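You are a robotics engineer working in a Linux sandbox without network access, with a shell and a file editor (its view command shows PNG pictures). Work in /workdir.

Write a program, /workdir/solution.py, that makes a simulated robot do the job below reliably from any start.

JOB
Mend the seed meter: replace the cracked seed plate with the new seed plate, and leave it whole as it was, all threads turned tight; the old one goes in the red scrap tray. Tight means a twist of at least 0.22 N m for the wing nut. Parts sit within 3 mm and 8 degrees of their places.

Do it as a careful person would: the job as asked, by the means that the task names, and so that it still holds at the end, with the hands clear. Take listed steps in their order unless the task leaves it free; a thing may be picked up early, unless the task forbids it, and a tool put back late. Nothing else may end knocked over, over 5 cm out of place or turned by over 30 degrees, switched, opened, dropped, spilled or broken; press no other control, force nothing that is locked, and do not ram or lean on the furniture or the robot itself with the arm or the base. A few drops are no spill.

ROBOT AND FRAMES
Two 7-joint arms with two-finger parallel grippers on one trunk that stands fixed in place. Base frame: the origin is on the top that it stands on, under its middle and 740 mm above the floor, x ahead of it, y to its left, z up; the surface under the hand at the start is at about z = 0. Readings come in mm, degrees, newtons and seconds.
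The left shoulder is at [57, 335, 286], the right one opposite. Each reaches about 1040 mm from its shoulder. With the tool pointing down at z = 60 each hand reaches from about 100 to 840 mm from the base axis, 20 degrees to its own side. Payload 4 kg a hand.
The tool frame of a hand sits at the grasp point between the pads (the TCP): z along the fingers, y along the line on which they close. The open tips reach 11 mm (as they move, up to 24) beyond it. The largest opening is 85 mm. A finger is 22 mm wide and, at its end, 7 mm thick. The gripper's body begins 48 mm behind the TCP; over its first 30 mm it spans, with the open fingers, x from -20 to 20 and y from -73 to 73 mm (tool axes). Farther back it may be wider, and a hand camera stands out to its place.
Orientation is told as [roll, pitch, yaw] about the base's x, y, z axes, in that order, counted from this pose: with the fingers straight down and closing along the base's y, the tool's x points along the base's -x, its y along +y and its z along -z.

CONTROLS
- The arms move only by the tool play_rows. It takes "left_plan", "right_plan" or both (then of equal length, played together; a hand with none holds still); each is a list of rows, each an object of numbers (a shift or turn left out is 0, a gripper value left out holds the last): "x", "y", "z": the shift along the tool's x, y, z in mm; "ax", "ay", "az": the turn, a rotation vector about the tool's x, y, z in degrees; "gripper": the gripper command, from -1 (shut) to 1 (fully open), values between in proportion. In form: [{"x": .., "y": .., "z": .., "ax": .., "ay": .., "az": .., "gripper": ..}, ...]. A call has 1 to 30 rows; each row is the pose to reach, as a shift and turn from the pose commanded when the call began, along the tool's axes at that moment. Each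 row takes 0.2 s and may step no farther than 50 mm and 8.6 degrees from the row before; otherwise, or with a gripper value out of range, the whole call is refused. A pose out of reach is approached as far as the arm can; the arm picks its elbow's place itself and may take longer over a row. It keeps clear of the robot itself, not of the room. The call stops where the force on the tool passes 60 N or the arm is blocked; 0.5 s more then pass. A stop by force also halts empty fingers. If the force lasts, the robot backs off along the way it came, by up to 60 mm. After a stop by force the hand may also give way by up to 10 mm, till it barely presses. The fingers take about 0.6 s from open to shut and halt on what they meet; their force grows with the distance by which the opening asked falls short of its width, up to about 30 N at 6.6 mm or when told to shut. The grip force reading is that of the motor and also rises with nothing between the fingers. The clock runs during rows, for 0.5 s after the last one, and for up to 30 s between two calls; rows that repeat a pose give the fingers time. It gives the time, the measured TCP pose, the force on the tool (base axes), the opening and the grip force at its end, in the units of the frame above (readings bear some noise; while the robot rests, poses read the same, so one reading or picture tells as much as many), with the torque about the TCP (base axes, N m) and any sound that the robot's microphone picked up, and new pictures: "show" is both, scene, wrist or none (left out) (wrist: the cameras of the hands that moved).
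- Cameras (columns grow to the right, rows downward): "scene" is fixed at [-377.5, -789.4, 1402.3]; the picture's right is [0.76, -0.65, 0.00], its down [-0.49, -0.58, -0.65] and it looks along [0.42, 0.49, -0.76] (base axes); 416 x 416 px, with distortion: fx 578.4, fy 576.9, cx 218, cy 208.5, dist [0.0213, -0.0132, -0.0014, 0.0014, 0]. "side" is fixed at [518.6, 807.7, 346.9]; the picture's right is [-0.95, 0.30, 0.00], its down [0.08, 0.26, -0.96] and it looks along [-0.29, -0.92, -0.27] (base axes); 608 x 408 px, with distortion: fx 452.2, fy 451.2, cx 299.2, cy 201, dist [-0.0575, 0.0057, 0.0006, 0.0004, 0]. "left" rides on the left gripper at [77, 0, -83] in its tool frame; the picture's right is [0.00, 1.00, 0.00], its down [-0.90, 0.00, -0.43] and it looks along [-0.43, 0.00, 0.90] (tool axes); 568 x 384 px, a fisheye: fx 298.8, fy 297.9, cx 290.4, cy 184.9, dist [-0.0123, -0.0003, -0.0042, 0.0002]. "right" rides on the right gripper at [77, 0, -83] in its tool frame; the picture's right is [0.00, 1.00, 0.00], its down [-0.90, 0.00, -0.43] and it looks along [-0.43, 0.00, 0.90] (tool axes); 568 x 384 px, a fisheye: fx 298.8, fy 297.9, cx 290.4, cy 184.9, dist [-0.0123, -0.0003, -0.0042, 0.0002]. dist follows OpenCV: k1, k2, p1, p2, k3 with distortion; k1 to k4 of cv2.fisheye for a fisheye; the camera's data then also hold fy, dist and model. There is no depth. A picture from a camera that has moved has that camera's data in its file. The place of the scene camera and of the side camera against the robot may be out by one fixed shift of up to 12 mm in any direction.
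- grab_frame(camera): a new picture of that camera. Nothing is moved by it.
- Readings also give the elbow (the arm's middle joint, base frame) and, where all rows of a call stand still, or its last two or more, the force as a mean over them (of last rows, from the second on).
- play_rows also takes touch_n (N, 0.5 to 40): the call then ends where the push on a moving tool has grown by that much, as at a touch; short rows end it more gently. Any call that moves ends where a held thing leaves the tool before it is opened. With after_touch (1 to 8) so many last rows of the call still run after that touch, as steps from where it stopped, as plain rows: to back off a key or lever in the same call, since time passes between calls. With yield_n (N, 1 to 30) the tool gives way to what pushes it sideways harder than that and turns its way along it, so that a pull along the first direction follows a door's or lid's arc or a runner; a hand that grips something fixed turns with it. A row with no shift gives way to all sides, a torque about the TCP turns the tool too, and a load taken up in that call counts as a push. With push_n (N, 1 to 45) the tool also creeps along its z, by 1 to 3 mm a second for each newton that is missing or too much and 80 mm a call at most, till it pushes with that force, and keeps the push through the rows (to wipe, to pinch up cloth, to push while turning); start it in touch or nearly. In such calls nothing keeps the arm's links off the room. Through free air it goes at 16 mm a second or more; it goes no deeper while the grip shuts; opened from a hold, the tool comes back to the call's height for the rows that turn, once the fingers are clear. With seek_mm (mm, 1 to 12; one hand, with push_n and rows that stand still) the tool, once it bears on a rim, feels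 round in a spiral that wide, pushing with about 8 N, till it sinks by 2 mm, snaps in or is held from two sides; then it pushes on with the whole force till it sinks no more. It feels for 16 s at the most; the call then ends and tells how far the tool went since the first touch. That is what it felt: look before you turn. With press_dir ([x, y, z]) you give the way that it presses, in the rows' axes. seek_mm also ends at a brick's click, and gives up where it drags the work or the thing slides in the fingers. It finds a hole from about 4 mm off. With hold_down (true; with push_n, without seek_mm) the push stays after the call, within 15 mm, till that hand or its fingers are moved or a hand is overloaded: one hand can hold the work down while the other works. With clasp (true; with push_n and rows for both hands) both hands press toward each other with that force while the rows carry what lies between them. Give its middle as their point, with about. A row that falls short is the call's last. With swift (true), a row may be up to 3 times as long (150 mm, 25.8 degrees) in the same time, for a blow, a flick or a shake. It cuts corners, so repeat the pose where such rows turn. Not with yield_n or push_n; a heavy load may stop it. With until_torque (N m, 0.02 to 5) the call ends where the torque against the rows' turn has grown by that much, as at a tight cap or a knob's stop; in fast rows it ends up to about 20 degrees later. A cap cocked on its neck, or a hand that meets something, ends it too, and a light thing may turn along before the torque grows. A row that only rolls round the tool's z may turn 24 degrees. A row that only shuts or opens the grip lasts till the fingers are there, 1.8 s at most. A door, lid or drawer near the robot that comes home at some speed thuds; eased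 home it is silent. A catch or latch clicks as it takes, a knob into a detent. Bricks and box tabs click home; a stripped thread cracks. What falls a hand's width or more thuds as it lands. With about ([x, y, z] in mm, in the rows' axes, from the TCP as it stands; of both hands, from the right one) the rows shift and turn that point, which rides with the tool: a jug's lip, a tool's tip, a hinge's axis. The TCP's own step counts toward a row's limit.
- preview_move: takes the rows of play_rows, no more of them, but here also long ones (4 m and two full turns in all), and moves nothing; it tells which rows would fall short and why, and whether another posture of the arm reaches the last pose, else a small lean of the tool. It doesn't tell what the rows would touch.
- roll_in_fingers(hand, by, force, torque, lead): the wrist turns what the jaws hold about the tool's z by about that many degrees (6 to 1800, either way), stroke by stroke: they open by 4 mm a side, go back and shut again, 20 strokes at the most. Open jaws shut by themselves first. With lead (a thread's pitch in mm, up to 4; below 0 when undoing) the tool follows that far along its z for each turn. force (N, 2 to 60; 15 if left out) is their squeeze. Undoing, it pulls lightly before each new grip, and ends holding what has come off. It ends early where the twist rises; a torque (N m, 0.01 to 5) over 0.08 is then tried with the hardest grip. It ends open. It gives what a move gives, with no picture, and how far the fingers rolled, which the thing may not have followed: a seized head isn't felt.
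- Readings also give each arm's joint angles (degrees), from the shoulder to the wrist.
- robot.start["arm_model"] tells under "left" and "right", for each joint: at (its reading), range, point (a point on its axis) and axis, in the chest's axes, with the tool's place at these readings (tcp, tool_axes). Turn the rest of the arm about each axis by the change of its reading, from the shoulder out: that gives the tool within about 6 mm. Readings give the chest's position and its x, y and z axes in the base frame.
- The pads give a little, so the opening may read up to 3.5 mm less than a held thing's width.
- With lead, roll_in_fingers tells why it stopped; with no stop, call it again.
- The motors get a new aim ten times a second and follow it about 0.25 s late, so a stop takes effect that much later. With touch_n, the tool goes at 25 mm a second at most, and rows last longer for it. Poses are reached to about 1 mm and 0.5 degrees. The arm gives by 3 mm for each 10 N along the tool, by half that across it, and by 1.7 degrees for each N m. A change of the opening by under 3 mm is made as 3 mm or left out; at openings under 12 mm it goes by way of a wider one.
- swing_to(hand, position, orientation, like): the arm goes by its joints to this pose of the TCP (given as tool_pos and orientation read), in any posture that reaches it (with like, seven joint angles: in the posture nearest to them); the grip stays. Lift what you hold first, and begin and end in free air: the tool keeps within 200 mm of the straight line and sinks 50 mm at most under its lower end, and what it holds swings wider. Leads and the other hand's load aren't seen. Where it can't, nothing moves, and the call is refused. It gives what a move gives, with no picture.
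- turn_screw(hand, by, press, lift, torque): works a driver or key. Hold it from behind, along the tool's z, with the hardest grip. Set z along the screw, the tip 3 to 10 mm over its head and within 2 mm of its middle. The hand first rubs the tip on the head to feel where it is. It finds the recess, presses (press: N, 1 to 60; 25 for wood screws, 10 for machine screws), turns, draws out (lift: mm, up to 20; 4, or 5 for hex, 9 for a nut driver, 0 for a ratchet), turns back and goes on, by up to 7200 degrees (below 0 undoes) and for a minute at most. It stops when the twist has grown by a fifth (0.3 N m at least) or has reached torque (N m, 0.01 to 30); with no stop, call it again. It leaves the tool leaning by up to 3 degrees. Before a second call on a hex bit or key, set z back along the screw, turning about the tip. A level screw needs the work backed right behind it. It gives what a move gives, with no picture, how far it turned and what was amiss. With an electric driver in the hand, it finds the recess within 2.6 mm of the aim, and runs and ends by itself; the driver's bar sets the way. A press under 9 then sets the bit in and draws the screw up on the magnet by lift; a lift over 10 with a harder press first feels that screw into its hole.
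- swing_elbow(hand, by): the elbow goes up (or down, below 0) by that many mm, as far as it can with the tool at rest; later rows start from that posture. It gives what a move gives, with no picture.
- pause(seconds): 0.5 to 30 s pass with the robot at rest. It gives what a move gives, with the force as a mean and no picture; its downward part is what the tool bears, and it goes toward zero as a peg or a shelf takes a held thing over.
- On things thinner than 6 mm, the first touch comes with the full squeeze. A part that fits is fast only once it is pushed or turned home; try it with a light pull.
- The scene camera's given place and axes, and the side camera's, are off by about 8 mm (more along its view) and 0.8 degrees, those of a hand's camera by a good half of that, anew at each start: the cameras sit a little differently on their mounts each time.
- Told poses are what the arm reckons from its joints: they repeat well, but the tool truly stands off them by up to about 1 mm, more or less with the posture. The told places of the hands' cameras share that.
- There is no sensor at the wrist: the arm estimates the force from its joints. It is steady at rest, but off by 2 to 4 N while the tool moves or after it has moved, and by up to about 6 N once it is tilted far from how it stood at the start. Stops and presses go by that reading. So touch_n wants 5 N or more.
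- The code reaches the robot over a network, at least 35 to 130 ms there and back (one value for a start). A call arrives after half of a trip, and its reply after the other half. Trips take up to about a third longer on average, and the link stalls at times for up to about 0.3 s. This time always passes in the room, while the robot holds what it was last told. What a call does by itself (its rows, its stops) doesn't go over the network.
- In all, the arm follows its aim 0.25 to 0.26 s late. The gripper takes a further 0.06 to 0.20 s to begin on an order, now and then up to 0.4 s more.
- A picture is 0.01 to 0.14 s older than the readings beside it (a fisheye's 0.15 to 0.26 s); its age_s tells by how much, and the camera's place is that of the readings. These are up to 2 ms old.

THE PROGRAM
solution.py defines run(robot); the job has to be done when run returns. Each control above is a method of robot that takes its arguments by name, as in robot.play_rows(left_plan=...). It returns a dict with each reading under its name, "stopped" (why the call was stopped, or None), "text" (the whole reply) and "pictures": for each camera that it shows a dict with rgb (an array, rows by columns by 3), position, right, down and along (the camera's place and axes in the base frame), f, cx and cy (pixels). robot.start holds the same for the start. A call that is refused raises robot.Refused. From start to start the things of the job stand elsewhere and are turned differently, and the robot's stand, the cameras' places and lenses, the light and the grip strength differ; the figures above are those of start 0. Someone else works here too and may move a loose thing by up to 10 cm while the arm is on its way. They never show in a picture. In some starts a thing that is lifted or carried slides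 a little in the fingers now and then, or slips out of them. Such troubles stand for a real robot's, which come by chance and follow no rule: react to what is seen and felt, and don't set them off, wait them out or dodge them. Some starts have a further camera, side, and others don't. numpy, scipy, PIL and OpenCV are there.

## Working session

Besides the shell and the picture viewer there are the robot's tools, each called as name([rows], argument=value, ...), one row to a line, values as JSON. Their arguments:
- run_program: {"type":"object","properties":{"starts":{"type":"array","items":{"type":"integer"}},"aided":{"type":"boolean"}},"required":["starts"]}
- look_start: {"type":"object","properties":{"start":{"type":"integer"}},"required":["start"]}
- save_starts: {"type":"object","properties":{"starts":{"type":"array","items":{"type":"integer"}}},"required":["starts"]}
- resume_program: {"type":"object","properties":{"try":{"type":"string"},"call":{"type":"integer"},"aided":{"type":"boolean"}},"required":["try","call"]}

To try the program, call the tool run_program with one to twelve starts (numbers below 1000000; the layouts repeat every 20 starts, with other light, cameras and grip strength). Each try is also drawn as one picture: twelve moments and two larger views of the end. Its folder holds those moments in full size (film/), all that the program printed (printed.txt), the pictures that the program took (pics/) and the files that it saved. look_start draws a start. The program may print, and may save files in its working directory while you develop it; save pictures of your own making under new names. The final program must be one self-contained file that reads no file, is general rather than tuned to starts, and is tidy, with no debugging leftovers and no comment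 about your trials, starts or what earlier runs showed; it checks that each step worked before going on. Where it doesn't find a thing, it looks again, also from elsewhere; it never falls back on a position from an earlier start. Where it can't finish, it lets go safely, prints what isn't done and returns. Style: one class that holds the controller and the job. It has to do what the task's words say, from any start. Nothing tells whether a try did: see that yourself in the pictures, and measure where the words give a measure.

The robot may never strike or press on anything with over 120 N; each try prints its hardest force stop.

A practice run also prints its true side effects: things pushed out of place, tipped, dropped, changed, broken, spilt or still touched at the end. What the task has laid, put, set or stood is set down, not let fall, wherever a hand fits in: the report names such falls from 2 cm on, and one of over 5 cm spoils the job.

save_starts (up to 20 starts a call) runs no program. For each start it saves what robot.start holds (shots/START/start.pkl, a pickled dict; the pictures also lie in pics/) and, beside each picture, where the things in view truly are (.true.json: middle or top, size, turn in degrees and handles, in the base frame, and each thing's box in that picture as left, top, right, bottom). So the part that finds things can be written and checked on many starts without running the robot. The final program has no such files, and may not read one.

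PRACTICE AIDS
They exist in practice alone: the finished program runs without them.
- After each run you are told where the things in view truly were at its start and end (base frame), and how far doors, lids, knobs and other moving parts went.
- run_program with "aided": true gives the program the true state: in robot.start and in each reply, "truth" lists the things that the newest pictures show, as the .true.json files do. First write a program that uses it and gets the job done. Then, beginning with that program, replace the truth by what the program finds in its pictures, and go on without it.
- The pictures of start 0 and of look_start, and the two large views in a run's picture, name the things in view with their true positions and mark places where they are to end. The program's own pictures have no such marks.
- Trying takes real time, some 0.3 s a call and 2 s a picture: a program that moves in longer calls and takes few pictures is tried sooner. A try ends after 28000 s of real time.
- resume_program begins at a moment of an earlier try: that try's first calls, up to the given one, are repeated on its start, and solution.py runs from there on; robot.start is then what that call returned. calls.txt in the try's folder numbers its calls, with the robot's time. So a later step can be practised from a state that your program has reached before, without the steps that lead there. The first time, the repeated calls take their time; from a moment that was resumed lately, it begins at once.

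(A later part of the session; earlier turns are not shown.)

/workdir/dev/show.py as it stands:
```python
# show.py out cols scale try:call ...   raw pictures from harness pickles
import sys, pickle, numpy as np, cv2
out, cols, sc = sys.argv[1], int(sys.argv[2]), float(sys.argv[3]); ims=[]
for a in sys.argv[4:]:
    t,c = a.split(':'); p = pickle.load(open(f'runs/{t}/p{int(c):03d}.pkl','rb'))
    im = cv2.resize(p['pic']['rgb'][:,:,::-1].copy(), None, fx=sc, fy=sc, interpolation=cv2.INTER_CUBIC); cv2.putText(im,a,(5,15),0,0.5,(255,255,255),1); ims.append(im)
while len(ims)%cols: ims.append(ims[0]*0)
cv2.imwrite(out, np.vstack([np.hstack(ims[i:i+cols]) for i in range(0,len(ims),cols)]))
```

```bash
cd /workdir; cat src/b_things.py
```

```text
# ---------------------------------------------------------------- the things of the job

TRAY_FLOOR = 4.0
THREAD_PITCH = 1.25
THREAD_LENGTH = 8.0
FINGER_ROOM = 22.0      # how much wider than a part the fingers open to pass it
TIGHT_ROOM = 9.0        # the same where there is little space

METER_BASE = prism(rectangle(-100, 100, -94.8, 94.8), 0, 7.5, spacing=5)
METER_PAN = prism(circle(69.9, 96), 27.8, 41.8, kind='shell', spacing=5)
METER_BLOCK = prism(rectangle(64.4, 89.2, -27.7, 27.7), 7.5, 43.9, spacing=4)


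def meter_shape():
    """The bare meter about its axis, with x toward the pins of the brush."""
    posts = [(45, (0, 0), 7.5, 28), (69.9, (0, 0), 27.8, 36), (4, (0, 0), 54, 92),
             *[(2.9, (77, y), 44, 56) for y in (-16, 16)],
             *[(7, corner, 7.5, 12) for corner in rectangle(-86, 86, -81, 81)]]
    return joined(
        METER_BASE, METER_PAN, METER_BLOCK,
        prism(circle(62.4, 96), 36, 41.8, kind='hole', spacing=5),
        prism(circle(10.4, 6), 36, 54, kind='filler', spacing=20),
        prism(circle(10, 8, (0, 30)), -92, -68, kind='filler', pose=turn(z=90) @ turn(x=90), spacing=20),
        *[prism(circle(radius, 24 if radius > 50 else 8, centre), low, high, kind='filler', spacing=20)
          for radius, centre, low, high in posts])


def tray_shape():
    corner = np.array([[1, 0.91], [0.973, 0.973], [0.91, 1]])
    outline = np.vstack([corner @ turn(z=yaw)[:2, :2].T for yaw in range(0, 360, 90)])
    return joined(
        loft((86.4 * outline, 0), (88.5 * outline, 25), kind='shell', spacing=6),
        prism(86 * outline, 0, TRAY_FLOOR, kind='filler', spacing=50),
        *[prism(rectangle(83, 86, -84, 84), 0, 24, kind='filler', pose=turn(z=yaw), spacing=50)
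          for yaw in range(0, 360, 90)])


def plate_shape():
    """A seed plate: a disc with twelve notches and a boss with a six-sided bore."""
    arc, rim = np.radians(np.linspace(-70, -290, 8)), np.radians(np.linspace(4.6, 25.4, 7)[1:-1])
    tooth = np.vstack([np.c_[58 + 5.1 * np.cos(arc), 5.1 * np.sin(arc)], 60 * np.c_[np.cos(rim), np.sin(rim)]])
    outline = np.vstack([tooth @ turn(z=yaw)[:2, :2].T for yaw in range(0, 360, 30)])
    return joined(
        prism(outline, 0, 5, kind='shell', spacing=5),
        prism(circle(60), 0, 5, kind='filler', spacing=20),
        prism(circle(18.8), 5, 22, spacing=3),
        prism(circle(11.2, 6), 0, 22, kind='hole', spacing=1.5))


def brush_shape():
    """The cut-off brush about the middle between its two holes, with its tongue toward -x."""
    return joined(
        prism(rectangle(-10.85, 10.85, -25.8, 25.8), 0.4, 15.9),
        prism(rectangle(-35.5, -10.5, -19.6, 19.6), 6.9, 15.3),
        prism(rectangle(-34, -23, -18, 18), -1, 6.9, kind='filler', spacing=6),
        *[prism(circle(3.5, 16, (0, y)), 0.4, 15.9, kind='hole') for y in (-16, 16)])


def cone_shape():
    return joined(
        loft((circle(25.85, 48), 0), (circle(25.85, 48), 12), (circle(4.4, 48), 20), spacing=3),
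        prism(circle(4.4, 24), 0, 20, kind='hole'))


def nut_shape():
    """The wing nut, with its wings along x."""
    wing = np.array([[7, 1.7], [19.7, 6.4], [21.9, 17.8], [20.6, 20.8], [12.4, 21.8], [7, 11]])
    return joined(
        loft((circle(9.35), 0), (circle(8.1), 13)),
        prism(circle(4.1, 24), 0, 13, kind='hole'),
        *[prism(wing, -1.9, 1.9, pose=turn(z=yaw) @ turn(x=90), spacing=1.5) for yaw in (0, 180)])


def tip_length(opening):
    """How far the finger tips reach beyond the TCP."""
    return float(np.interp(opening, [17, 36, 52, 70, 85], [24.5, 23.6, 21, 16.5, 11]))


def hand_shape(opening):
    """The fingers, their links and the palm, in the tool frame."""
    tip, inner = tip_length(opening), opening / 2
    layers = [(rectangle(-19, 19, 8, 48 + opening / 4), -75),
              (rectangle(-14, 14, inner + 5, inner + 27), tip - 50),
              (rectangle(-11.3, 11.3, inner, inner + 13), tip - 37),
              (rectangle(-11.3, 11.3, inner, inner + 7.5), tip + 0.3)]
    return joined(prism(rectangle(-38, 38, -45, 45), -140, -72, kind='filler', spacing=20),
                  *[loft(*layers[i:i + 2], kind='filler', pose=turn(z=yaw), spacing=6)
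                    for i in range(3) for yaw in (0, 180)])


@functools.lru_cache
def hand_points(width, room=FINGER_ROOM):
    """Points of hand, camera and wrist, with the fingers both close to a part this wide and clear of it."""
    shut = hand_shape(width).points
    palm = np.mgrid[-40:40:10j, -47:47:12j, -140:-70:3j].reshape(3, -1).T
    camera = np.mgrid[48:110:8j, -50:50:13j, -127:-66:5j].reshape(3, -1).T
    return np.vstack([shut + np.sign(shut) * [0, 3, 0], hand_shape(width + room).points, palm, camera,
                      prism(circle(55, 16), -360, -140, kind='filler', spacing=20).points])


def turned_round(rests, step, period=360):
    return [turn(z=yaw) @ rest for rest in rests for yaw in range(0, period, step)]


def thing(shape, colour, patch, middle, symmetry, **details):
    """Describes a thing.

    patch: inner and outer radius of what it shows of its colour from above, about its middle.
    symmetry: the turn about its z after which it is the same, 0 if it is round.
    twins: its turns that leave its outline nearly the same. marks: (point, whether it is cream there).
    coats: its pieces with their colours. tipped: the ways it may lie other than upright.
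    seat: its pose on the meter. entries: the heights at which its holes meet stud, shaft or pins.
    grips: the tool's yaws on it while it stands. floor: the lowest that the finger tips may go on it.
    width: the opening in those grips. pinches: other pairs of points to take it by.
    steady: the greatest tilt from which it surely falls upright. shiny: whether glare may hide its colour.
    """
    return SimpleNamespace(**{**dict(shape=shape, colour=colour, patch=patch, middle=np.array(middle, float),
                                     symmetry=symmetry, twins=[shift()], marks=[], coats=[(shape, colour)], tipped=[],
                                     pinches=[], steady=55, shiny=False),
                              **details})


ARM_COLUMN = prism(circle(46, 12), 0, 700, kind='filler', spacing=200)
TRUNK = joined(prism(circle(52, 12), 0, 105, kind='filler', spacing=200),
               prism(rectangle(-130, -10, -35, 35), 0, 700, kind='filler', spacing=200))
PLATE = dict(
    shape=plate_shape(), patch=(22, 56), middle=(0, 0, 5), symmetry=60, twins=[shift(), turn(z=30)],
    seat=shift(z=36), entries=(92, 54), grips=range(0, 360, 60), floor=7.3, width=33.6,
    tipped=turned_round([turn(x=tilt) @ turn(z=yaw) for tilt in (12, 24) for yaw in range(0, 30, 5)], 30))
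THINGS = {
    'meter': thing(meter_shape(), 'yellow', (61, 71), (0, 0, 40), 360,
                   coats=[(METER_BASE, 'dark'), (METER_BLOCK, 'yellow'), (METER_PAN, 'yellow')]),
    'tray': thing(tray_shape(), 'red', (62, 95), (0, 0, 12), 90),
    'old plate': thing(colour='pale', **PLATE),
    'new plate': thing(colour='green', **PLATE),
    'brush': thing(
        brush_shape(), 'dark', (0, 22), (-10, 0, 10), 360, shiny=True,
        twins=[shift(), shift(z=16.3) @ turn(x=180)],
        marks=[((-28.5, y, z), z < 0) for y in (-12, 0, 12) for z in (-1, 15.3)],
        seat=shift(77, 0, 44), entries=(56,), grips=(0, 180), floor=2.5, width=52,
        tipped=turned_round([turn(x=180), turn(x=90), turn(x=-90), turn(y=90), turn(y=-90)], 12),
        pinches=[((0, -25.8, 8), (0, 25.8, 8)), ((-35.5, 0, 11), (10.85, 0, 11)), ((0, 0, 0.4), (0, 0, 15.9))]),
    'cone': thing(
        cone_shape(), 'pale', (6, 23), (0, 0, 9), 0,
        seat=shift(z=58), entries=(92,), grips=range(0, 360, 30), floor=2, width=52, steady=62,
        tipped=[turn(x=180), *turned_round([turn(x=22), turn(x=158)], 30), *turned_round([turn(x=90)], 15)],
        pinches=[((x, y, 6), (-x, -y, 6)) for x, y in circle(25.85, 24)[:12]]),
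    'nut': thing(
        nut_shape(), 'yellow', (0, 11), (0, 0, 10), 180, shiny=True,
        seat=shift(z=78), entries=(92,), grips=(22.5, 157.5, 202.5, 337.5), floor=3.5, width=17, steady=33,
        tipped=turned_round([turn(x=90) @ turn(z=19), turn(x=90) @ turn(z=-19), turn(x=127), turn(x=180)], 12),
        pinches=[((-21.9, 0, 17.8), (21.9, 0, 17.8)), ((0, -8.5, 6), (0, 8.5, 6)), ((0, 0, 0), (0, 0, 17)),
                 *[((x, -2, 14), (x, 2, 14)) for x in (-21, 21)]]),
}
STACK = ('new plate', 'brush', 'cone', 'nut')       # the order in which the meter is built up
PARTS = ('old plate', *STACK)


def upright_grip(item, yaw, pitch):
    """The tool's pose on a part that stands, in the part's frame."""
    tips = item.floor + 11 * abs(math.sin(math.radians(pitch)))
    return tool_pose((0, 0, tips), yaw, pitch) @ shift(z=-tip_length(item.width))


def grips_on(item, place):
    """The ways to hold a part where it lies: tool pose, width, and a cost for being unusual."""
    if tilt_of(place) < 40:
        for yaw, pitch in itertools.product(item.grips, range(-24, 25, 8)):
            yield place @ upright_grip(item, yaw, pitch), item.width, 0
    for pinch in item.pinches:
        ends = carried(place, np.array(pinch, float))
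        x, y, rise = ends[1] - ends[0]
        width = round(math.dist(*pinch))
        if abs(rise) < 0.45 * width:
            middle, yaw = ends.mean(axis=0) - [0, 0, abs(rise) / 2], math.degrees(math.atan2(-x, y))
            for flip, pitch, aside in itertools.product((0, 180), range(-40, 41, 8), (-5, 0, 5)):
                tips = tool_pose(middle, yaw + flip, pitch)
                yield tips @ shift(x=aside, z=6 - tip_length(width)), width, 20 + 4 * abs(aside)


def is_squarely_held(item, hold):
    """Whether the fingers hold the part about its axis, and from above."""
    tips = carried(inverse(hold), np.array([0, 0, tip_length(item.width)]))
    return lean_of(hold) < 32 and np.hypot(*tips[:2]) < 10


def tilt_cost(item, tilt):
    """A cost for leaving a part at this tilt; it grows with each further move that it will take to right it."""
    return float(np.interp(tilt, [0, item.steady - 10, item.steady, item.steady + 5, 86, 105, 180],
                           [0, 25, 50, 130, 140, 260, 300]))


def righting_pitch(hold):
    """The tool's pitch, within what it can do near the bench, at which a part held like this is most upright."""
    x, y, z = hold[:3, 2]
    return float(np.clip(math.degrees(math.atan2(x, -z)), -40, 80)) if abs(y) < 0.7 else 0.0
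```

```bash
cd /workdir; head -c 7000 runs/027_start6604/log.txt; echo; cat runs/027_start6604/printed.txt | head -30; cat dev/harness.py; cat dev/spots.py
```

```text
== survey the bench 0.0 call 0
1 1.2 survey>move r [ 427.3 -440.6  390.2] [ 0.  -0.2  0. ] w 85.3 F [-0.4 -0.5  0. ] Tz -0.16 J [  23   11   51   82   -9   90 -153]  
2 6.7 survey>swing r [  85.5 -628.6  390.1] [0.1 0.1 5. ] w 85.3 F [ 0.  -1.5 -0.5] Tz -0.07 J [-80  -2   4  93   0  89 -90]  
3 7.5 survey>move l [349.   71.9 390.1] [-0.1 -0.1  0. ] w 85.3 F [ 0.7  1.  -0.4] Tz 0.16 J [ 43  10   2  80   0  90 139]  
4 9.6 discover>wide_views>travel>swing l [314.5  75.8 450.2] [ 0.  19.8  0.3] w 85.3 F [0.5 0.1 0.3] Tz -0.01 J [ 30  18  -8  62 -10 116 138]  
5 10.8 discover>wide_views>travel>move l [314.   74.7 449.7] [ 0.3 20.2 -0.1] w 85.3 F [ 0.3 -0.4  0.4] Tz -0.07 J [ 30  19  -9  61 -10 116 138]  
6 LOOK discover>wide_views>look>look
   note meter 0.73 [239.5 -55.5   0. ] yaw -0.0 tilt 0.1 None
7 22.6 gauge_camera>look_round>travel>swing l [207.6  12.6 389.7] [  0.2   0.  114.8] w 85.3 F [ 0.5 -0.1 -0.5] Tz 0.24 J [60  5 -5 86  0 89  0]  
8 24.8 gauge_camera>look_round>travel>move l [240.  -54.9 170. ] [ -0.3   0.  115.4] w 85.3 F [0.8 0.6 0. ] Tz 0.07 J [ 64  24  -2 102   1  53  -2]  
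9 27.2 gauge_camera>gauge_camera>look_round>twist l [240.8 -55.  170.4] [   0.     0.1 -129.8] w 85.3 F [ 0.3 -0.2 -1.3] Tz 0.14 J [111  44  78 104 -46  71 -70]  
10 LOOK gauge_camera>look_round>look>look
11 31.5 gauge_camera>gauge_camera>look_round>twist l [240.8 -55.  170.5] [-0.1 -0.2  0.4] w 85.3 F [-0.8  1.3  0.2] Tz 0.08 J [ 21  53 -82 101  54  77  65]  
12 LOOK gauge_camera>look_round>look>look
13 34.1 gauge_camera>gauge_camera>look_round>twist l [241.  -54.8 170.8] [ -0.3   0.  115.2] w 85.3 F [ 0.6 -1.  -1.1] Tz 0.03 J [ 66  24   2 102  -1  53   1]  
14 LOOK gauge_camera>look_round>look>look
   gauge [0.7 2.2 1.4 0.2 0.3 0.1] [239.6 -49.9   0. ] -0.27
   note nut 0.77 [239.7 -49.9  77.5] yaw 89.8 tilt 0.0 None
   note tray 0.94 [ 260.8 -340.5   -0. ] yaw -0.4 tilt 0.0 None
   note new plate 0.88 [ 73.1 143.5  -0. ] yaw 29.2 tilt 0.0 None
== take off the wing nut 34.1 call 14
15 40.7 unscrew_nut>reach_for_nut>travel>move l [239.2 -50.1 169.3] [  0.2   0.2 115.1] w 54.5 F [ 0.3 -1.   0.3] Tz 0.01 J [ 66  24   2 104  -1  52   1]  
16 LOOK unscrew_nut>reach_for_nut>look>look
   meter [240.  -50.1  -0. ] -0.33
   note nut 0.94 [240.  -50.2  77.5] yaw 89.6 tilt 0.3 None
17 46.4 unscrew_nut>reach_for_nut>travel>swing l [240.1 -50.3 169.9] [   0.2   -0.1 -158. ] w 54.5 F [-0.3  0.7  0.3] Tz 0.02 J [ 65  24   1 104   0  52 -86]  
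18 47.6 unscrew_nut>reach_for_nut>travel>move l [239.5 -49.5 170.2] [  -0.1    0.3 -157.9] w 54.5 F [-1.3  0.9  0.1] Tz 0.03 J [ 65  24   1 104   0  53 -87]  
19 49.3 carry>unscrew_nut>reach_for_nut>twist l [241.  -49.7 170.7] [  0.    0.2 111.7] w 54.5 F [-0.4  0.3 -0.6] Tz 0.13 J [ 23  43 -69 102  43  67 -37]  
20 50.2 carry>unscrew_nut>reach_for_nut>move l [238.5 -49.8 134.6] [ -0.2  -0.6 112.4] w 54.5 F [-1.   0.4  0.8] Tz -0.03 J [ 26  45 -65 104  46  63 -40]  
21 51.0 unscrew_nut>reach_for_nut>grasp>move l [241.  -49.9 136.1] [ -0.1   0.1 112.4] w 54.5 F [-0.5  0.2  0.5] Tz -0.03 J [ 25  45 -65 105  46  62 -40]  
22 53.3 unscrew_nut>reach_for_nut>grasp>move l [239.4 -50.6 105.1] [  0.    0.1 112. ] w 54.5 F [-0.1 -0.5  0.3] Tz 0.02 J [ 26  48 -63 107  50  59 -43]  
23 54.7 unscrew_nut>reach_for_nut>grasp>grip l [239.8 -50.3 105. ] [  0.    0.1 112. ] w 16.8 F [1.7 0.5 0.5] Tz 0.01 J [ 26  48 -63 107  50  59 -43]  
24 58.0 carry>unscrew_nut>turn_nut>twist l [240.1 -50.6 106.5] [ -0.1   0.  -68. ] w 17.2 F [ 1.4  1.3 -4.5] Tz 0.11 J [ 107   46   69  110  -50   61 -128]  
25 61.6 bring>carry>unscrew_nut>twist l [239.9 -50.5 106.2] [  0.1   0.2 111.6] w 54.5 F [ 1.5 -0.2  0.1] Tz 0.08 J [ 26  48 -63 107  50  59 -42]  
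26 65.2 carry>unscrew_nut>turn_nut>twist l [239.8 -50.2 107.3] [ -0.1  -0.3 -68. ] w 17.2 F [ 1.2  1.7 -5.7] Tz 0.08 J [ 107   46   69  110  -50   61 -128]  
27 69.0 bring>carry>unscrew_nut>twist l [240.1 -50.7 106.8] [  0.1   0.3 111.8] w 54.5 F [-0.1 -0.2 -0.3] Tz 0.07 J [ 26  48 -63 107  50  59 -42]  
28 72.8 carry>unscrew_nut>turn_nut>twist l [239.9 -50.1 107.5] [ -0.3  -0.4 -68.2] w 17.2 F [ 1.3  1.2 -6.7] Tz 0.05 J [ 107   46   69  110  -51   61 -128]  
29 76.6 bring>carry>unscrew_nut>twist l [239.4 -50.6 107.1] [  0.4   0.3 111.9] w 54.5 F [ 0.2 -0.3 -0.2] Tz 0.03 J [ 26  47 -63 107  50  58 -42]  
30 80.3 carry>unscrew_nut>turn_nut>twist l [239.8 -50.  108.3] [ -0.1  -0.2 -68.1] w 17.2 F [ 1.9  2.9 -2.8] Tz 0.04 J [ 107   46   69  110  -50   61 -128]  
31 84.6 bring>carry>unscrew_nut>twist l [240.1 -50.7 107.4] [  0.    0.3 111.7] w 54.5 F [-0.7  0.2 -0.7] Tz 0.0 J [ 26  47 -63 107  50  59 -42]  
32 88.2 carry>unscrew_nut>turn_nut>twist l [239.8 -50.2 108.9] [ -0.1  -0.2 -68.1] w 17.2 F [ 1.2  1.8 -3.5] Tz 0.07 J [ 107   46   69  110  -50   61 -128]  
33 91.6 bring>carry>unscrew_nut>twist l [240.3 -50.7 108.7] [  0.2   0.  111.8] w 54.5 F [-0.3  0.4 -1.1] Tz -0.03 J [ 26  48 -63 106  50  59 -42]  
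34 95.3 carry>unscrew_nut>turn_nut>twist l [239.9 -50.4 109.2] [  0.   -0.2 -68.3] w 17.2 F [ 0.1  1.  -7.2] Tz 0.11 J [ 107   46   69  110  -50   61 -128]  
35 99.2 bring>carry>unscrew_nut>twist l [240.3 -50.8 109.1] [  0.1   0.2 111.8] w 54.5 F [ 0.2 -0.7  0. ] Tz 0.15 J [ 26  48 -63 106  50  59 -42]  
36 102.7 carry>unscrew_nut>turn_nut>twist l [239.9 -50.3 110.3] [ -0.2  -0.2 -68.2] w 17.2 F [ 1.3  1.5 -5.6] Tz 0.12 J [ 107   46   69  110  -50   61 -128]  
37 106.6 bring>carry>unscrew_nut>twist l [239.6 -50.7 109.5] [  0.    0.1 111.8] w 54.5 F [-0.1  0.4 -0.5] Tz 0.08 J [ 26  47 -63 106  50  59 -42]  
38 110.3 carry>unscrew_nut>turn_nut>twist l [239.9 -50.3 110.6] [  0.   -0.2 -68.1] w 17.2 F [ 1.5  1.4 -5.9] Tz 0.0 J [ 107   46   69  110  -50   61 -129]  
39 114.8 bring>carry>unscrew_nut>twist l [239.1 -50.1 110.1] [  0.3  -0.1 111.7] w 54.5 F [-0.3 -0.3 -0.8] Tz -0.01 J [ 26  47 -63 106  49  59 -42]  
40 118.5 carry>unscrew_nut>turn_nut>twist l [239.8 -50.5 110.3] [  0.   -0.2 -68.4] w 17.2 F [ 2.8 -0.3 -3.9] Tz 0.05 J [ 107   46   68  110  -49   61 -129]  
41 122.3 bring>carry>unscrew_nut>twist l [238.9 -50.6 110.4] [  0.2   0.2 111.7] w 54.5 F [-0.6  0.3 -0.9] Tz 0.07 J [ 26  48 -64 107  50  60 -42]  
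42 125.9 carry>unscrew_nut>turn_nut>twist l [239.9 -50.4 111.3] [ -0.1   0.  -68.4] w 17.2 F [ 3.4  0.1 -6.2] Tz 0.03 J [ 107   45   68  109  -49   61 -129]  
43 129.4 bring>carry>unscrew_nut>twist l [239.4 -50.3 111.4] [  0.    0.4 111.7] w 54.5 F [-0.7  0.5 -0.8] Tz 0.01 J [ 25  48 -64 107  50  60 -43]  
44 133.3 carry>unscrew_nut>turn_nut>twist l [240.  -50.5 112.3] [  0.   -0.4 -68.2] w 17.2 F [ 2.5  0.5 -1.5] Tz 0.1 J [ 107   45   68  110  -49   61 -129]  
45 136.6 bring>carry>unscrew_nut>twist l [239.9 -50.9 111.9] [  0.1   0.2 111.6] w 54.5 F [-0.9  0.2  0.2] Tz -0.06 J [ 26  48 -64 106  50  60 -42]  
46 140.3 carry>unscrew_nut>turn_nut>twist l [240.  -50.5 112.5] [  0.   -0.2 -68.2] w 17.2 F [ 3.5 -1.  -6.1] Tz -0.06 J [ 107   45   68  109  -49   61 -130]  
47 144.0 bring>carry>unscrew_nut>twist l [239.8 -50.4 112.4] [  0.    0.
take off the wing nut: the nut slipped out of the fingers
take off the wing nut: no way is seen to take the nut
take off the wing nut: no way is seen to take the nut
take off the wing nut: no way is seen to take the nut
take off the wing nut: no way is seen to take the nut
take off the wing nut: no way is seen to take the nut
take off the wing nut: no way is seen to take the nut
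take off the wing nut: no way is seen to take the nut
take off the wing nut: no way is seen to take the nut
take off the wing nut: no way is seen to take the nut
take off the wing nut: no way is seen to take the nut
take off the wing nut: no way is seen to take the nut
take off the wing nut: no way is seen to take the nut
take off the wing nut: no way is seen to take the nut
take off the wing nut: no way is seen to take the nut
take off the wing nut: no way is seen to take the nut
take off the wing nut: no way is seen to take the nut
take off the wing nut: no way is seen to take the nut
take off the wing nut: no way is seen to take the nut
take off the wing nut: no way is seen to take the nut
Not done: take off the wing nut, take off the cone, take off the brush, put the cracked plate in the scrap tray, fit the new plate, fit the brush, fit the cone, put on and tighten the wing nut, check the work
sim 677.8 real 1278 calls 225


# ---- development harness
import pickle, time, traceback, sys
TN = {'nut': 'wing nut', 'cone': 'hub cone', 'brush': 'cut-off brush', 'new plate': 'seed plate', 'old plate': 'cracked seed plate', 'tray': 'red scrap tray'}
MID = {'nut': (0, 0, 11), 'cone': (0, 0, 10), 'brush': (-12.5, 0, 7), 'tray': (0, 0, 12.5)}
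np.set_printoptions(precision=1, suppress=True, linewidth=220)
LOG = open('log.txt', 'w')
_print = print
def print(*a):
    _print(*a); log('##', *a)
def log(*a):
    _print(*a, file=LOG, flush=True)

class Dev(SeedMeterJob):
    count = 0; shots = 0; t0 = time.time(); truth = {}
    def call(self, control, **k):
        self.count += 1
        if self.count > 1500 or time.time() - self.t0 > REAL_LIMIT: raise SystemError('guard')
        who = [f.name for f in traceback.extract_stack()[:-1] if f.name not in ('call', 'play', '<lambda>', 'run', 'persist', '<module>', '_run_code', '_run_module_code', 'run_path', '_run_module_as_main')]
        held = self.held
        try:
            reply = super().call(control, **k)
        except Exception as e:
            log(self.count, '>'.join(who), 'EXC', e, self.state['text'][:300].replace('\n', ' | ') if held else ''); raise
        T = {t['name']: t for t in reply.get('truth') or [] if 'centre' in t}
        extra = ''
        for n, tn in TN.items():
            if tn in T:
                c = np.array(T[tn]['centre']); old = self.truth.get(tn)
                if n == self.held: extra += f" load-err {carried(self.load(), np.array(MID.get(n, (0, 0, 11.)))) - c} tilt {T[tn]['tilt']}/{tilt_of(self.load()):.0f}"
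                elif old and (np.linalg.norm(c - old['centre']) > 1.8 or abs(old['tilt'] - T[tn]['tilt']) > 2): extra += f" MOVED {n} {old['centre']}->{T[tn]['centre']} yaw {T[tn]['yaw']} tilt {T[tn]['tilt']}"
        self.truth.update(T)
        if control == 'preview_move': log(self.count, 'PREVIEW', reply['text'][:260].replace('\n', ' | '))
        elif control != 'grab_frame':
            snd = [x for x in reply['text'].split('\n') if 'sound' in x]
            log(self.count, f"{self.state['time_s']:.1f}", '>'.join(who[-4:]), self.hand[0], self.reading('tool_pos'), self.reading('orientation'), 'w', self.opening(), 'F', self.reading('force'), 'Tz', self.reading('wrist_torque')[2], 'J', self.reading('joint angles').round().astype(int), (reply['stopped'] or '')[:90], *snd, extra)
        else: self.last_reply = reply; self.extra = '>'.join(who[-4:]) + extra
        return reply
    def look(self):
        v = super().look(); self.shots += 1
        pickle.dump(dict(pic=self.last_reply['pictures'][self.hand], state={}, tool=v.tool, width=self.opening(), mount=self.mounts.get(self.hand, np.eye(4)), truth=self.last_reply.get('truth'),
                         places=dict(self.places), lost=set(self.lost), held=self.held, hold=self.hold, who=self.extra), open(f'p{self.count:03d}.pkl', 'wb'))
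        log(self.count, 'LOOK', self.extra)
        return v
    def note(self, name, match):
        t = self.truth.get(TN.get(name))
        if match[1] is not None: log('   note', name, f'{match[0]:.2f}', match[1][:3, 3], f'yaw {yaw_of(match[1]):.1f} tilt {tilt_of(match[1]):.1f}', t and ('err', carried(match[1], np.array(MID.get(name, (0, 0, 11.)))) - t['centre'], t['yaw'], t['tilt']))
        else: log('   note', name, 'none')
        return super().note(name, match)
    def look_at_load(self):
        h = self.hold; super().look_at_load(); d = between(inverse(h), inverse(self.hold)); t = self.truth.get(TN[self.held])
        log('   load', self.held, 'UNSURE' if not self.hold_is_known else 'SLID' if np.linalg.norm(self.hold[:3, 3] - h[:3, 3]) > 1.2 or np.linalg.norm(d[3:]) > 2.5 else '', self.hold[:3, 3] - h[:3, 3], -d[3:], 'at', self.load()[:3, 3], f'yaw {yaw_of(self.load()):.1f} tilt {tilt_of(self.load()):.1f}')
    def track_meter(self, view):
        super().track_meter(view); log('   meter', self.places['meter'][:3, 3], f"{yaw_of(self.places['meter']):.2f}")
    def gauge_camera(self):
        v = super().gauge_camera(); log('   gauge', between(np.eye(4), self.mounts[self.hand]), self.places['meter'][:3, 3], f"{yaw_of(self.places['meter']):.2f}"); return v
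    def plan(self, name, goals):
        t = time.process_time(); p = super().plan(name, goals)
        if p is None: log('   plan', name, 'NONE'); return p
        log('   plan', name, p.hand, 'pick', p.pick[:3, 3], round(heading_of(p.pick)), 'pitch', round(math.degrees(math.asin(p.pick[2, 0]))), 'w', p.width, f'cost {p.cost:.0f} cpu {time.process_time() - t:.1f}'); return p
    def reachable_goal(self, goals):
        g = super().reachable_goal(goals); log('   goal', self.held, g.put.__name__, g.tool[:3, 3], round(heading_of(g.tool)), 'pitch', round(math.degrees(math.asin(g.tool[2, 0]))), f'tilt {tilt_of(g.tool @ self.hold):.0f} cost {g.cost:.0f}'); return g
    def proof_torque(self):
        q = super().proof_torque(); log(f'   proof {q:.2f}'); return q
    def persist(self, title, step, attempts=20):
        log('==', title, self.state['time_s'], 'call', self.count); pickle.dump({k: v for k, v in vars(self).items() if k not in ('robot', 'state', 'last_reply', 'view', 'relief', 'fixtures')}, open(f's{self.count:03d}.pk', 'wb'))
        return super().persist(title, step, attempts)

def run(robot):
    job = Dev(robot)
    try: job.run()
    except SystemError: print('GUARD')
    except Exception: print(traceback.format_exc()[-900:])
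    print('sim', job.state['time_s'], 'real', round(time.time() - job.t0), 'calls', job.count)
# spots.py try... : where parts would be parked, one after the other
import sys; sys.path.insert(0,'/workdir/dev')
from lib import *; from lib import _s
exec(source('d_job'),globals())
ims=[]
for t in sys.argv[1:]:
    ss=sorted(glob.glob(f'runs/{t}/s*.pk')); st=pickle.load(open(ss[1],'rb')); call=int(ss[1][-6:-3])
    j=SeedMeterJob(SimpleNamespace(start=_s)); fx=j.fixtures; vars(j).update(st)
    ps=[p for p in sorted(glob.glob(f'runs/{t}/p*.pkl')) if int(p[-7:-4])>call]; j.view=lview(ps[1])
    for name in ('nut','cone','brush'):
        j.map_room(name); j.places[name]=j.spots[0][0]@shift(*-THINGS[name].middle[:2])
        if name=='nut': first=j.spots
    j.map_room()
    im=np.dstack([j.bare*90,j.bare*90,j.relief[::2,::2,0].clip(0,128)*1.9+(j.relief[::2,::2,0]>0)*10]).astype(np.uint8); im=np.ascontiguousarray(im)
    for s,c in first: i=cell_index(j.bare,s[:3,3]); cv2.circle(im,(int(i[1]),int(i[0])),1,(0,255,0),-1)
    for name in ('nut','cone','brush'): i=cell_index(j.bare,j.places[name][:3,3]); cv2.circle(im,(int(i[1]),int(i[0])),2,(255,255,255),-1)
    print(t,j.places['meter'][:2,3].round(),[j.places[n][:2,3].round().tolist() for n in ('nut','cone','brush')])
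    ims.append(np.ascontiguousarray(im[::-1,::-1]))
tile(ims,4,'v/spots.png')
```

```bash
cd /workdir; sed -n '/^47 /,/^101 /p' runs/027_start6604/log.txt | cut -c1-210; python3 dev/show.py v/s.png 2 1.0 027_start6604:060 027_start6604:062 027_start6604:064 027_start6604:086
```

```text
47 144.0 bring>carry>unscrew_nut>twist l [239.8 -50.4 112.4] [  0.    0.4 111.7] w 54.5 F [ 0.9  0.1 -0.9] Tz 0.11 J [ 25  48 -64 107  50  60 -43]  
48 147.8 carry>unscrew_nut>turn_nut>twist l [239.5 -51.  115.4] [  0.   -0.3 -67.8] w 17.2 F [2.7 1.2 1.1] Tz -0.05 J [ 107   45   68  109  -48   61 -130]  
49 150.2 carry>unscrew_nut>pull_nut_off>move l [239.7 -50.5 124.5] [ -0.3  -0.1 -68.2] w 17.2 F [-0.2 -0.5 -1.4] Tz 0.02 J [ 107   44   68  108  -47   62 -131]  
50 LOOK pull_nut_off>lift>look>look
51 151.4 unscrew_nut>pull_nut_off>lift>move l [239.6 -50.  130.2] [ -0.3  -0.1 -68.2] w 17.2 F [ 0.3 -0.3 -1.5] Tz -0.03 J [ 107   43   69  108  -46   63 -131]  
52 LOOK look_at_load>look_at_load>look>look
   load nut  [-0.1 -0.3 -0.1] [-0.1  0.1 -0. ] at [239.1 -49.5 102.3] yaw -91.5 tilt 0.3
   goal nut set_down [239.7 131.3  27.9] -120 pitch 0 tilt 0 cost 18
53 take_off>bring>carry>put_down>move EXC the nut slipped out of the fingers time_s: 153.1 | left_tool_pos: [238.8, 34.5, 130.2] | left_orientation: [0.0, -0.3, -92.3] | left_force: [-0.7, 0.6, 0.6] | left_wris
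## take off the wing nut: the nut slipped out of the fingers
54 154.5 free_hand>grip l [238.8  34.5 130. ] [  0.   -0.2 -92.4] w 14.0 F [-0.7  0.5  0.2] Tz 0.09 J [ 106   32   67  122  -39   51 -104]  
55 155.3 free_hand>rise>move l [239.3  34.8 170.1] [  0.1  -0.4 -92.4] w 14.0 F [-0.5 -0.6  0.7] Tz 0.13 J [ 110   28   72  119  -32   56 -109]  
56 157.1 search>look_round>travel>move l [242.2  30.4 390.6] [  0.    0.2 -92.4] w 14.0 F [-0.3  0.  -0.4] Tz 0.09 J [ 127   15   89   88  -15   92 -126]  
57 164.2 search>look_round>travel>swing l [241.4  31.  390.2] [ -0.1   0.  121.2] w 14.0 F [-0.5  0.5 -0.8] Tz -0.06 J [59  5  0 86  0 89  0]  
58 166.2 search>look_round>travel>move l [238.7  35.4 209.6] [  0.1   0.1 121.2] w 85.3 F [-0.5 -0.8 -0.1] Tz 0.21 J [ 57  12  -2 113   0  55   0]  
59 168.8 find>search>look_round>twist l [238.9  34.7 209.5] [   0.1   -0.1 -123.7] w 85.3 F [-0.7  0.2 -0.6] Tz 0.06 J [117  28  83 114 -31  65 -77]  
60 LOOK search>look_round>look>look
61 173.2 find>search>look_round>twist l [238.5  34.3 209.2] [-0.1 -0.1  6.2] w 85.3 F [-0.8  0.9 -0.6] Tz -0.01 J [  5  33 -79 111  36  66  75]  
62 LOOK search>look_round>look>look
63 175.8 find>search>look_round>twist l [238.2  34.6 209.6] [  0.2  -0.1 121.4] w 85.3 F [ 0.   0.9 -0.4] Tz 0.04 J [ 62  12   4 113  -1  56   1]  
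64 LOOK search>look_round>look>look
   note nut 0.84 [182.4  20.1  23.7] yaw 8.2 tilt 128.3 None
   plan nut NONE
   plan cone left pick [241.5 -52.6  82.3] 120 pitch -8 w 52 cost 14 cpu 2.2
65 184.4 carry>approach>travel>move l [240.9 -52.2 169.7] [  0.1  -7.9 119.4] w 74.1 F [-0.2 -0.5  0.4] Tz 0.05 J [65 29  2 95 -2 64 -2]  
66 185.6 carry>approach>travel>move l [242.8 -52.6 127.7] [ -0.2  -8.  119.9] w 74.1 F [ 0.9  0.3 -0.1] Tz 0.04 J [66 33  3 98 -2 57 -2]  
67 LOOK carry>approach>look>look
   note cone 0.70 [240.1 -50.1  57.9] yaw -0.5 tilt 0.2 None
68 186.7 dig_out>carry>grasp>move l [240.3 -52.6 111.8] [ -0.2  -8.1 119.3] w 74.1 F [0.1 0.7 0.2] Tz 0.07 J [66 34  3 99 -2 55 -2]  
69 188.7 dig_out>carry>grasp>move l [241.6 -53.   82.3] [ -0.2  -8.1 119.9] w 74.1 F [-0.2  0.2  1.3] Tz 0.01 J [ 66  37   3 100  -2  51  -2]  
70 190.6 dig_out>carry>grasp>grip l [241.7 -53.   82.5] [ -0.2  -8.1 119.9] w 51.9 F [-0.1  0.3  1.3] Tz 0.02 J [ 66  37   3 100  -2  51  -2]  
71 LOOK carry>lift>look>look
72 192.2 dig_out>carry>lift>move l [242.3 -53.3 126.9] [ -0.2  -8.  119.9] w 51.9 F [-0.3 -1.  -0.4] Tz -0.02 J [66 33  2 98 -2 57 -2]  
73 LOOK look_at_load>look_at_load>look>look
   load cone  [-0.1  0.3 -0.1] [ 0.1  0.  -0. ] at [241.  -50.6 102.5] yaw -0.5 tilt 0.4
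   goal cone set_down [241.4 141.4  24.4] 120 pitch -8 tilt 0 cost 0
74 195.3 dig_out>carry>put_down>move l [241.6 142.  126.7] [ -0.2  -8.1 119.9] w 51.9 F [ 0.9 -0.8 -2.8] Tz 0.17 J [ 51  17   4 128   1  43  12]  
75 LOOK look_at_load>look_at_load>look>look
   load cone  [ 0.1 -0.1  0. ] [ 0. -0. -0.] at [240.4 144.7 102.3] yaw -0.5 tilt 0.4
76 197.1 carry>put_down>set_down>move l [241.3 140.3  57.7] [  0.2  -7.8 119.8] w 51.9 F [ 0.4 -0.5 -1.2] Tz -0.08 J [ 51  27   4 132  -1  28  14]  
77 200.3 carry>put_down>set_down>move l [241.2 142.   24.5] [  0.2  -7.8 119.8] w 51.9 F [0.2 1.3 0.8] Tz 0.13 J [ 50  33   4 134  -1  21  14] stopped in row 13 (left hand): the force on the tool changed by as 
78 201.6 carry>put_down>release>grip l [241.2 142.   24.4] [  0.2  -7.8 119.8] w 74.3 F [0.3 1.2 0.6] Tz 0.11 J [ 50  33   4 134  -1  21  14]  
79 203.3 carry>put_down>release>move l [240.9 141.5  84.3] [  0.2  -7.8 119.8] w 74.3 F [ 0.7 -0.2  0.4] Tz 0.02 J [ 51  23   4 131   0  34  14]  
80 LOOK carry>put_down>look>look
   note cone 0.83 [239.5 144.7  -0.1] yaw -0.5 tilt 0.0 None
   plan nut NONE
## take off the wing nut: no way is seen to take the nut
81 204.8 free_hand>rise>move l [241.2 141.9 170.2] [  0.2  -7.6 119.8] w 74.3 F [ 0.8 -0.1 -1.1] Tz -0.1 J [ 51  11   4 124   1  52  13]  
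82 206.9 search>look_round>travel>move l [182.5  19.5 209.4] [  0.   -0.4 111.9] w 85.3 F [ 0.1 -0.4 -0.5] Tz 0.13 J [ 64  11  -5 114   1  55  -2]  
83 209.6 find>search>look_round>twist l [182.2  19.4 209.5] [  -0.1    0.3 -133.1] w 85.3 F [ 0.4  0.9 -0.5] Tz 0.08 J [128  25  81 116 -28  63 -81]  
84 LOOK search>look_round>look>look
85 213.8 find>search>look_round>twist l [182.7  19.7 209.9] [ 0.2 -0.2 -3.2] w 85.3 F [-0.3 -0.3 -1. ] Tz 0.05 J [ 13  46 -95 113  48  78  60]  
86 LOOK search>look_round>look>look
87 216.4 find>search>look_round>twist l [182.6  20.  209.1] [  0.   -0.1 111.9] w 85.3 F [-0.4 -0.1 -0.1] Tz 0.13 J [ 56  11 -14 114   3  55  -4]  
88 LOOK search>look_round>look>look
   note cone 0.93 [239.6 145.9  -1.2] yaw -0.4 tilt 0.1 None
   note new plate 0.90 [ 71.7 144.5   0. ] yaw 29.0 tilt 0.1 None
   note nut 0.80 [182.   20.3  22.4] yaw 9.0 tilt 127.6 None
   plan nut NONE
## take off the wing nut: no way is seen to take the nut
89 247.9 search>look_round>travel>swing l [182.3  20.9 209.9] [  0.   -0.1 111.4] w 85.3 F [-0.5 -0.5 -0.1] Tz 0.09 J [ 66  10  -2 115   0  55   0]  
90 249.2 search>look_round>travel>move l [181.8  19.9 209.9] [  0.   -0.1 111.4] w 85.3 F [-0.5 -0.2 -0.3] Tz 0.05 J [ 66  10  -2 114   0  55   0]  
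91 251.8 find>search>look_round>twist l [181.6  20.2 209.6] [   0.2   -0.1 -133.4] w 85.3 F [ 0.   0.  -0.7] Tz 0.03 J [130  26  84 117 -30  64 -79]  
92 LOOK search>look_round>look>look
93 256.1 find>search>look_round>twist l [182.5  20.1 210.7] [-0.2 -0.1 -3.2] w 85.3 F [-1.   1.2 -1.2] Tz -0.06 J [ 12  43 -92 113  45  75  63]  
94 LOOK search>look_round>look>look
95 258.7 find>search>look_round>twist l [181.8  19.8 210.3] [  0.1  -0.1 111.8] w 85.3 F [ 0.3  0.5 -0.6] Tz -0.16 J [ 59  11 -11 114   2  55  -3]  
96 LOOK search>look_round>look>look
   note cone 0.92 [239.8 145.8  -1. ] yaw -0.4 tilt 0.2 None
   note new plate 0.85 [ 72.  144.3   0.4] yaw 29.1 tilt 0.3 None
   note nut 0.84 [182.2  20.2  23.2] yaw 10.5 tilt 128.1 None
   plan nut NONE
## take off the wing nut: no way is seen to take the nut
97 266.4 search>look_round>travel>swing l [182.3  20.6 209.9] [  0.1  -0.1 111.7] w 85.3 F [-0.1  0.9  0. ] Tz -0.08 J [ 67  10  -1 115   0  55   0]  
98 267.6 search>look_round>travel>move l [182.4  20.6 209.8] [  0.1  -0.1 111.7] w 85.3 F [-0.1  0.9  0.1] Tz -0.08 J [ 67  10  -1 115   0  55   0]  
99 270.1 find>search>look_round>twist l [181.9  19.6 210. ] [   0.3    0.  -133.8] w 85.3 F [-0.4  0.1 -0.5] Tz 0.07 J [130  26  84 116 -29  64 -78]  
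100 LOOK search>look_round>look>look
101 274.5 find>search>look_round>twist l [182.7  20.2 210.6] [ 0.  -0.3 -3.4] w 85.3 F [-0.8  0.5  0.1] Tz 0.04 J [ 12  43 -92 113  45  75  63]  
```

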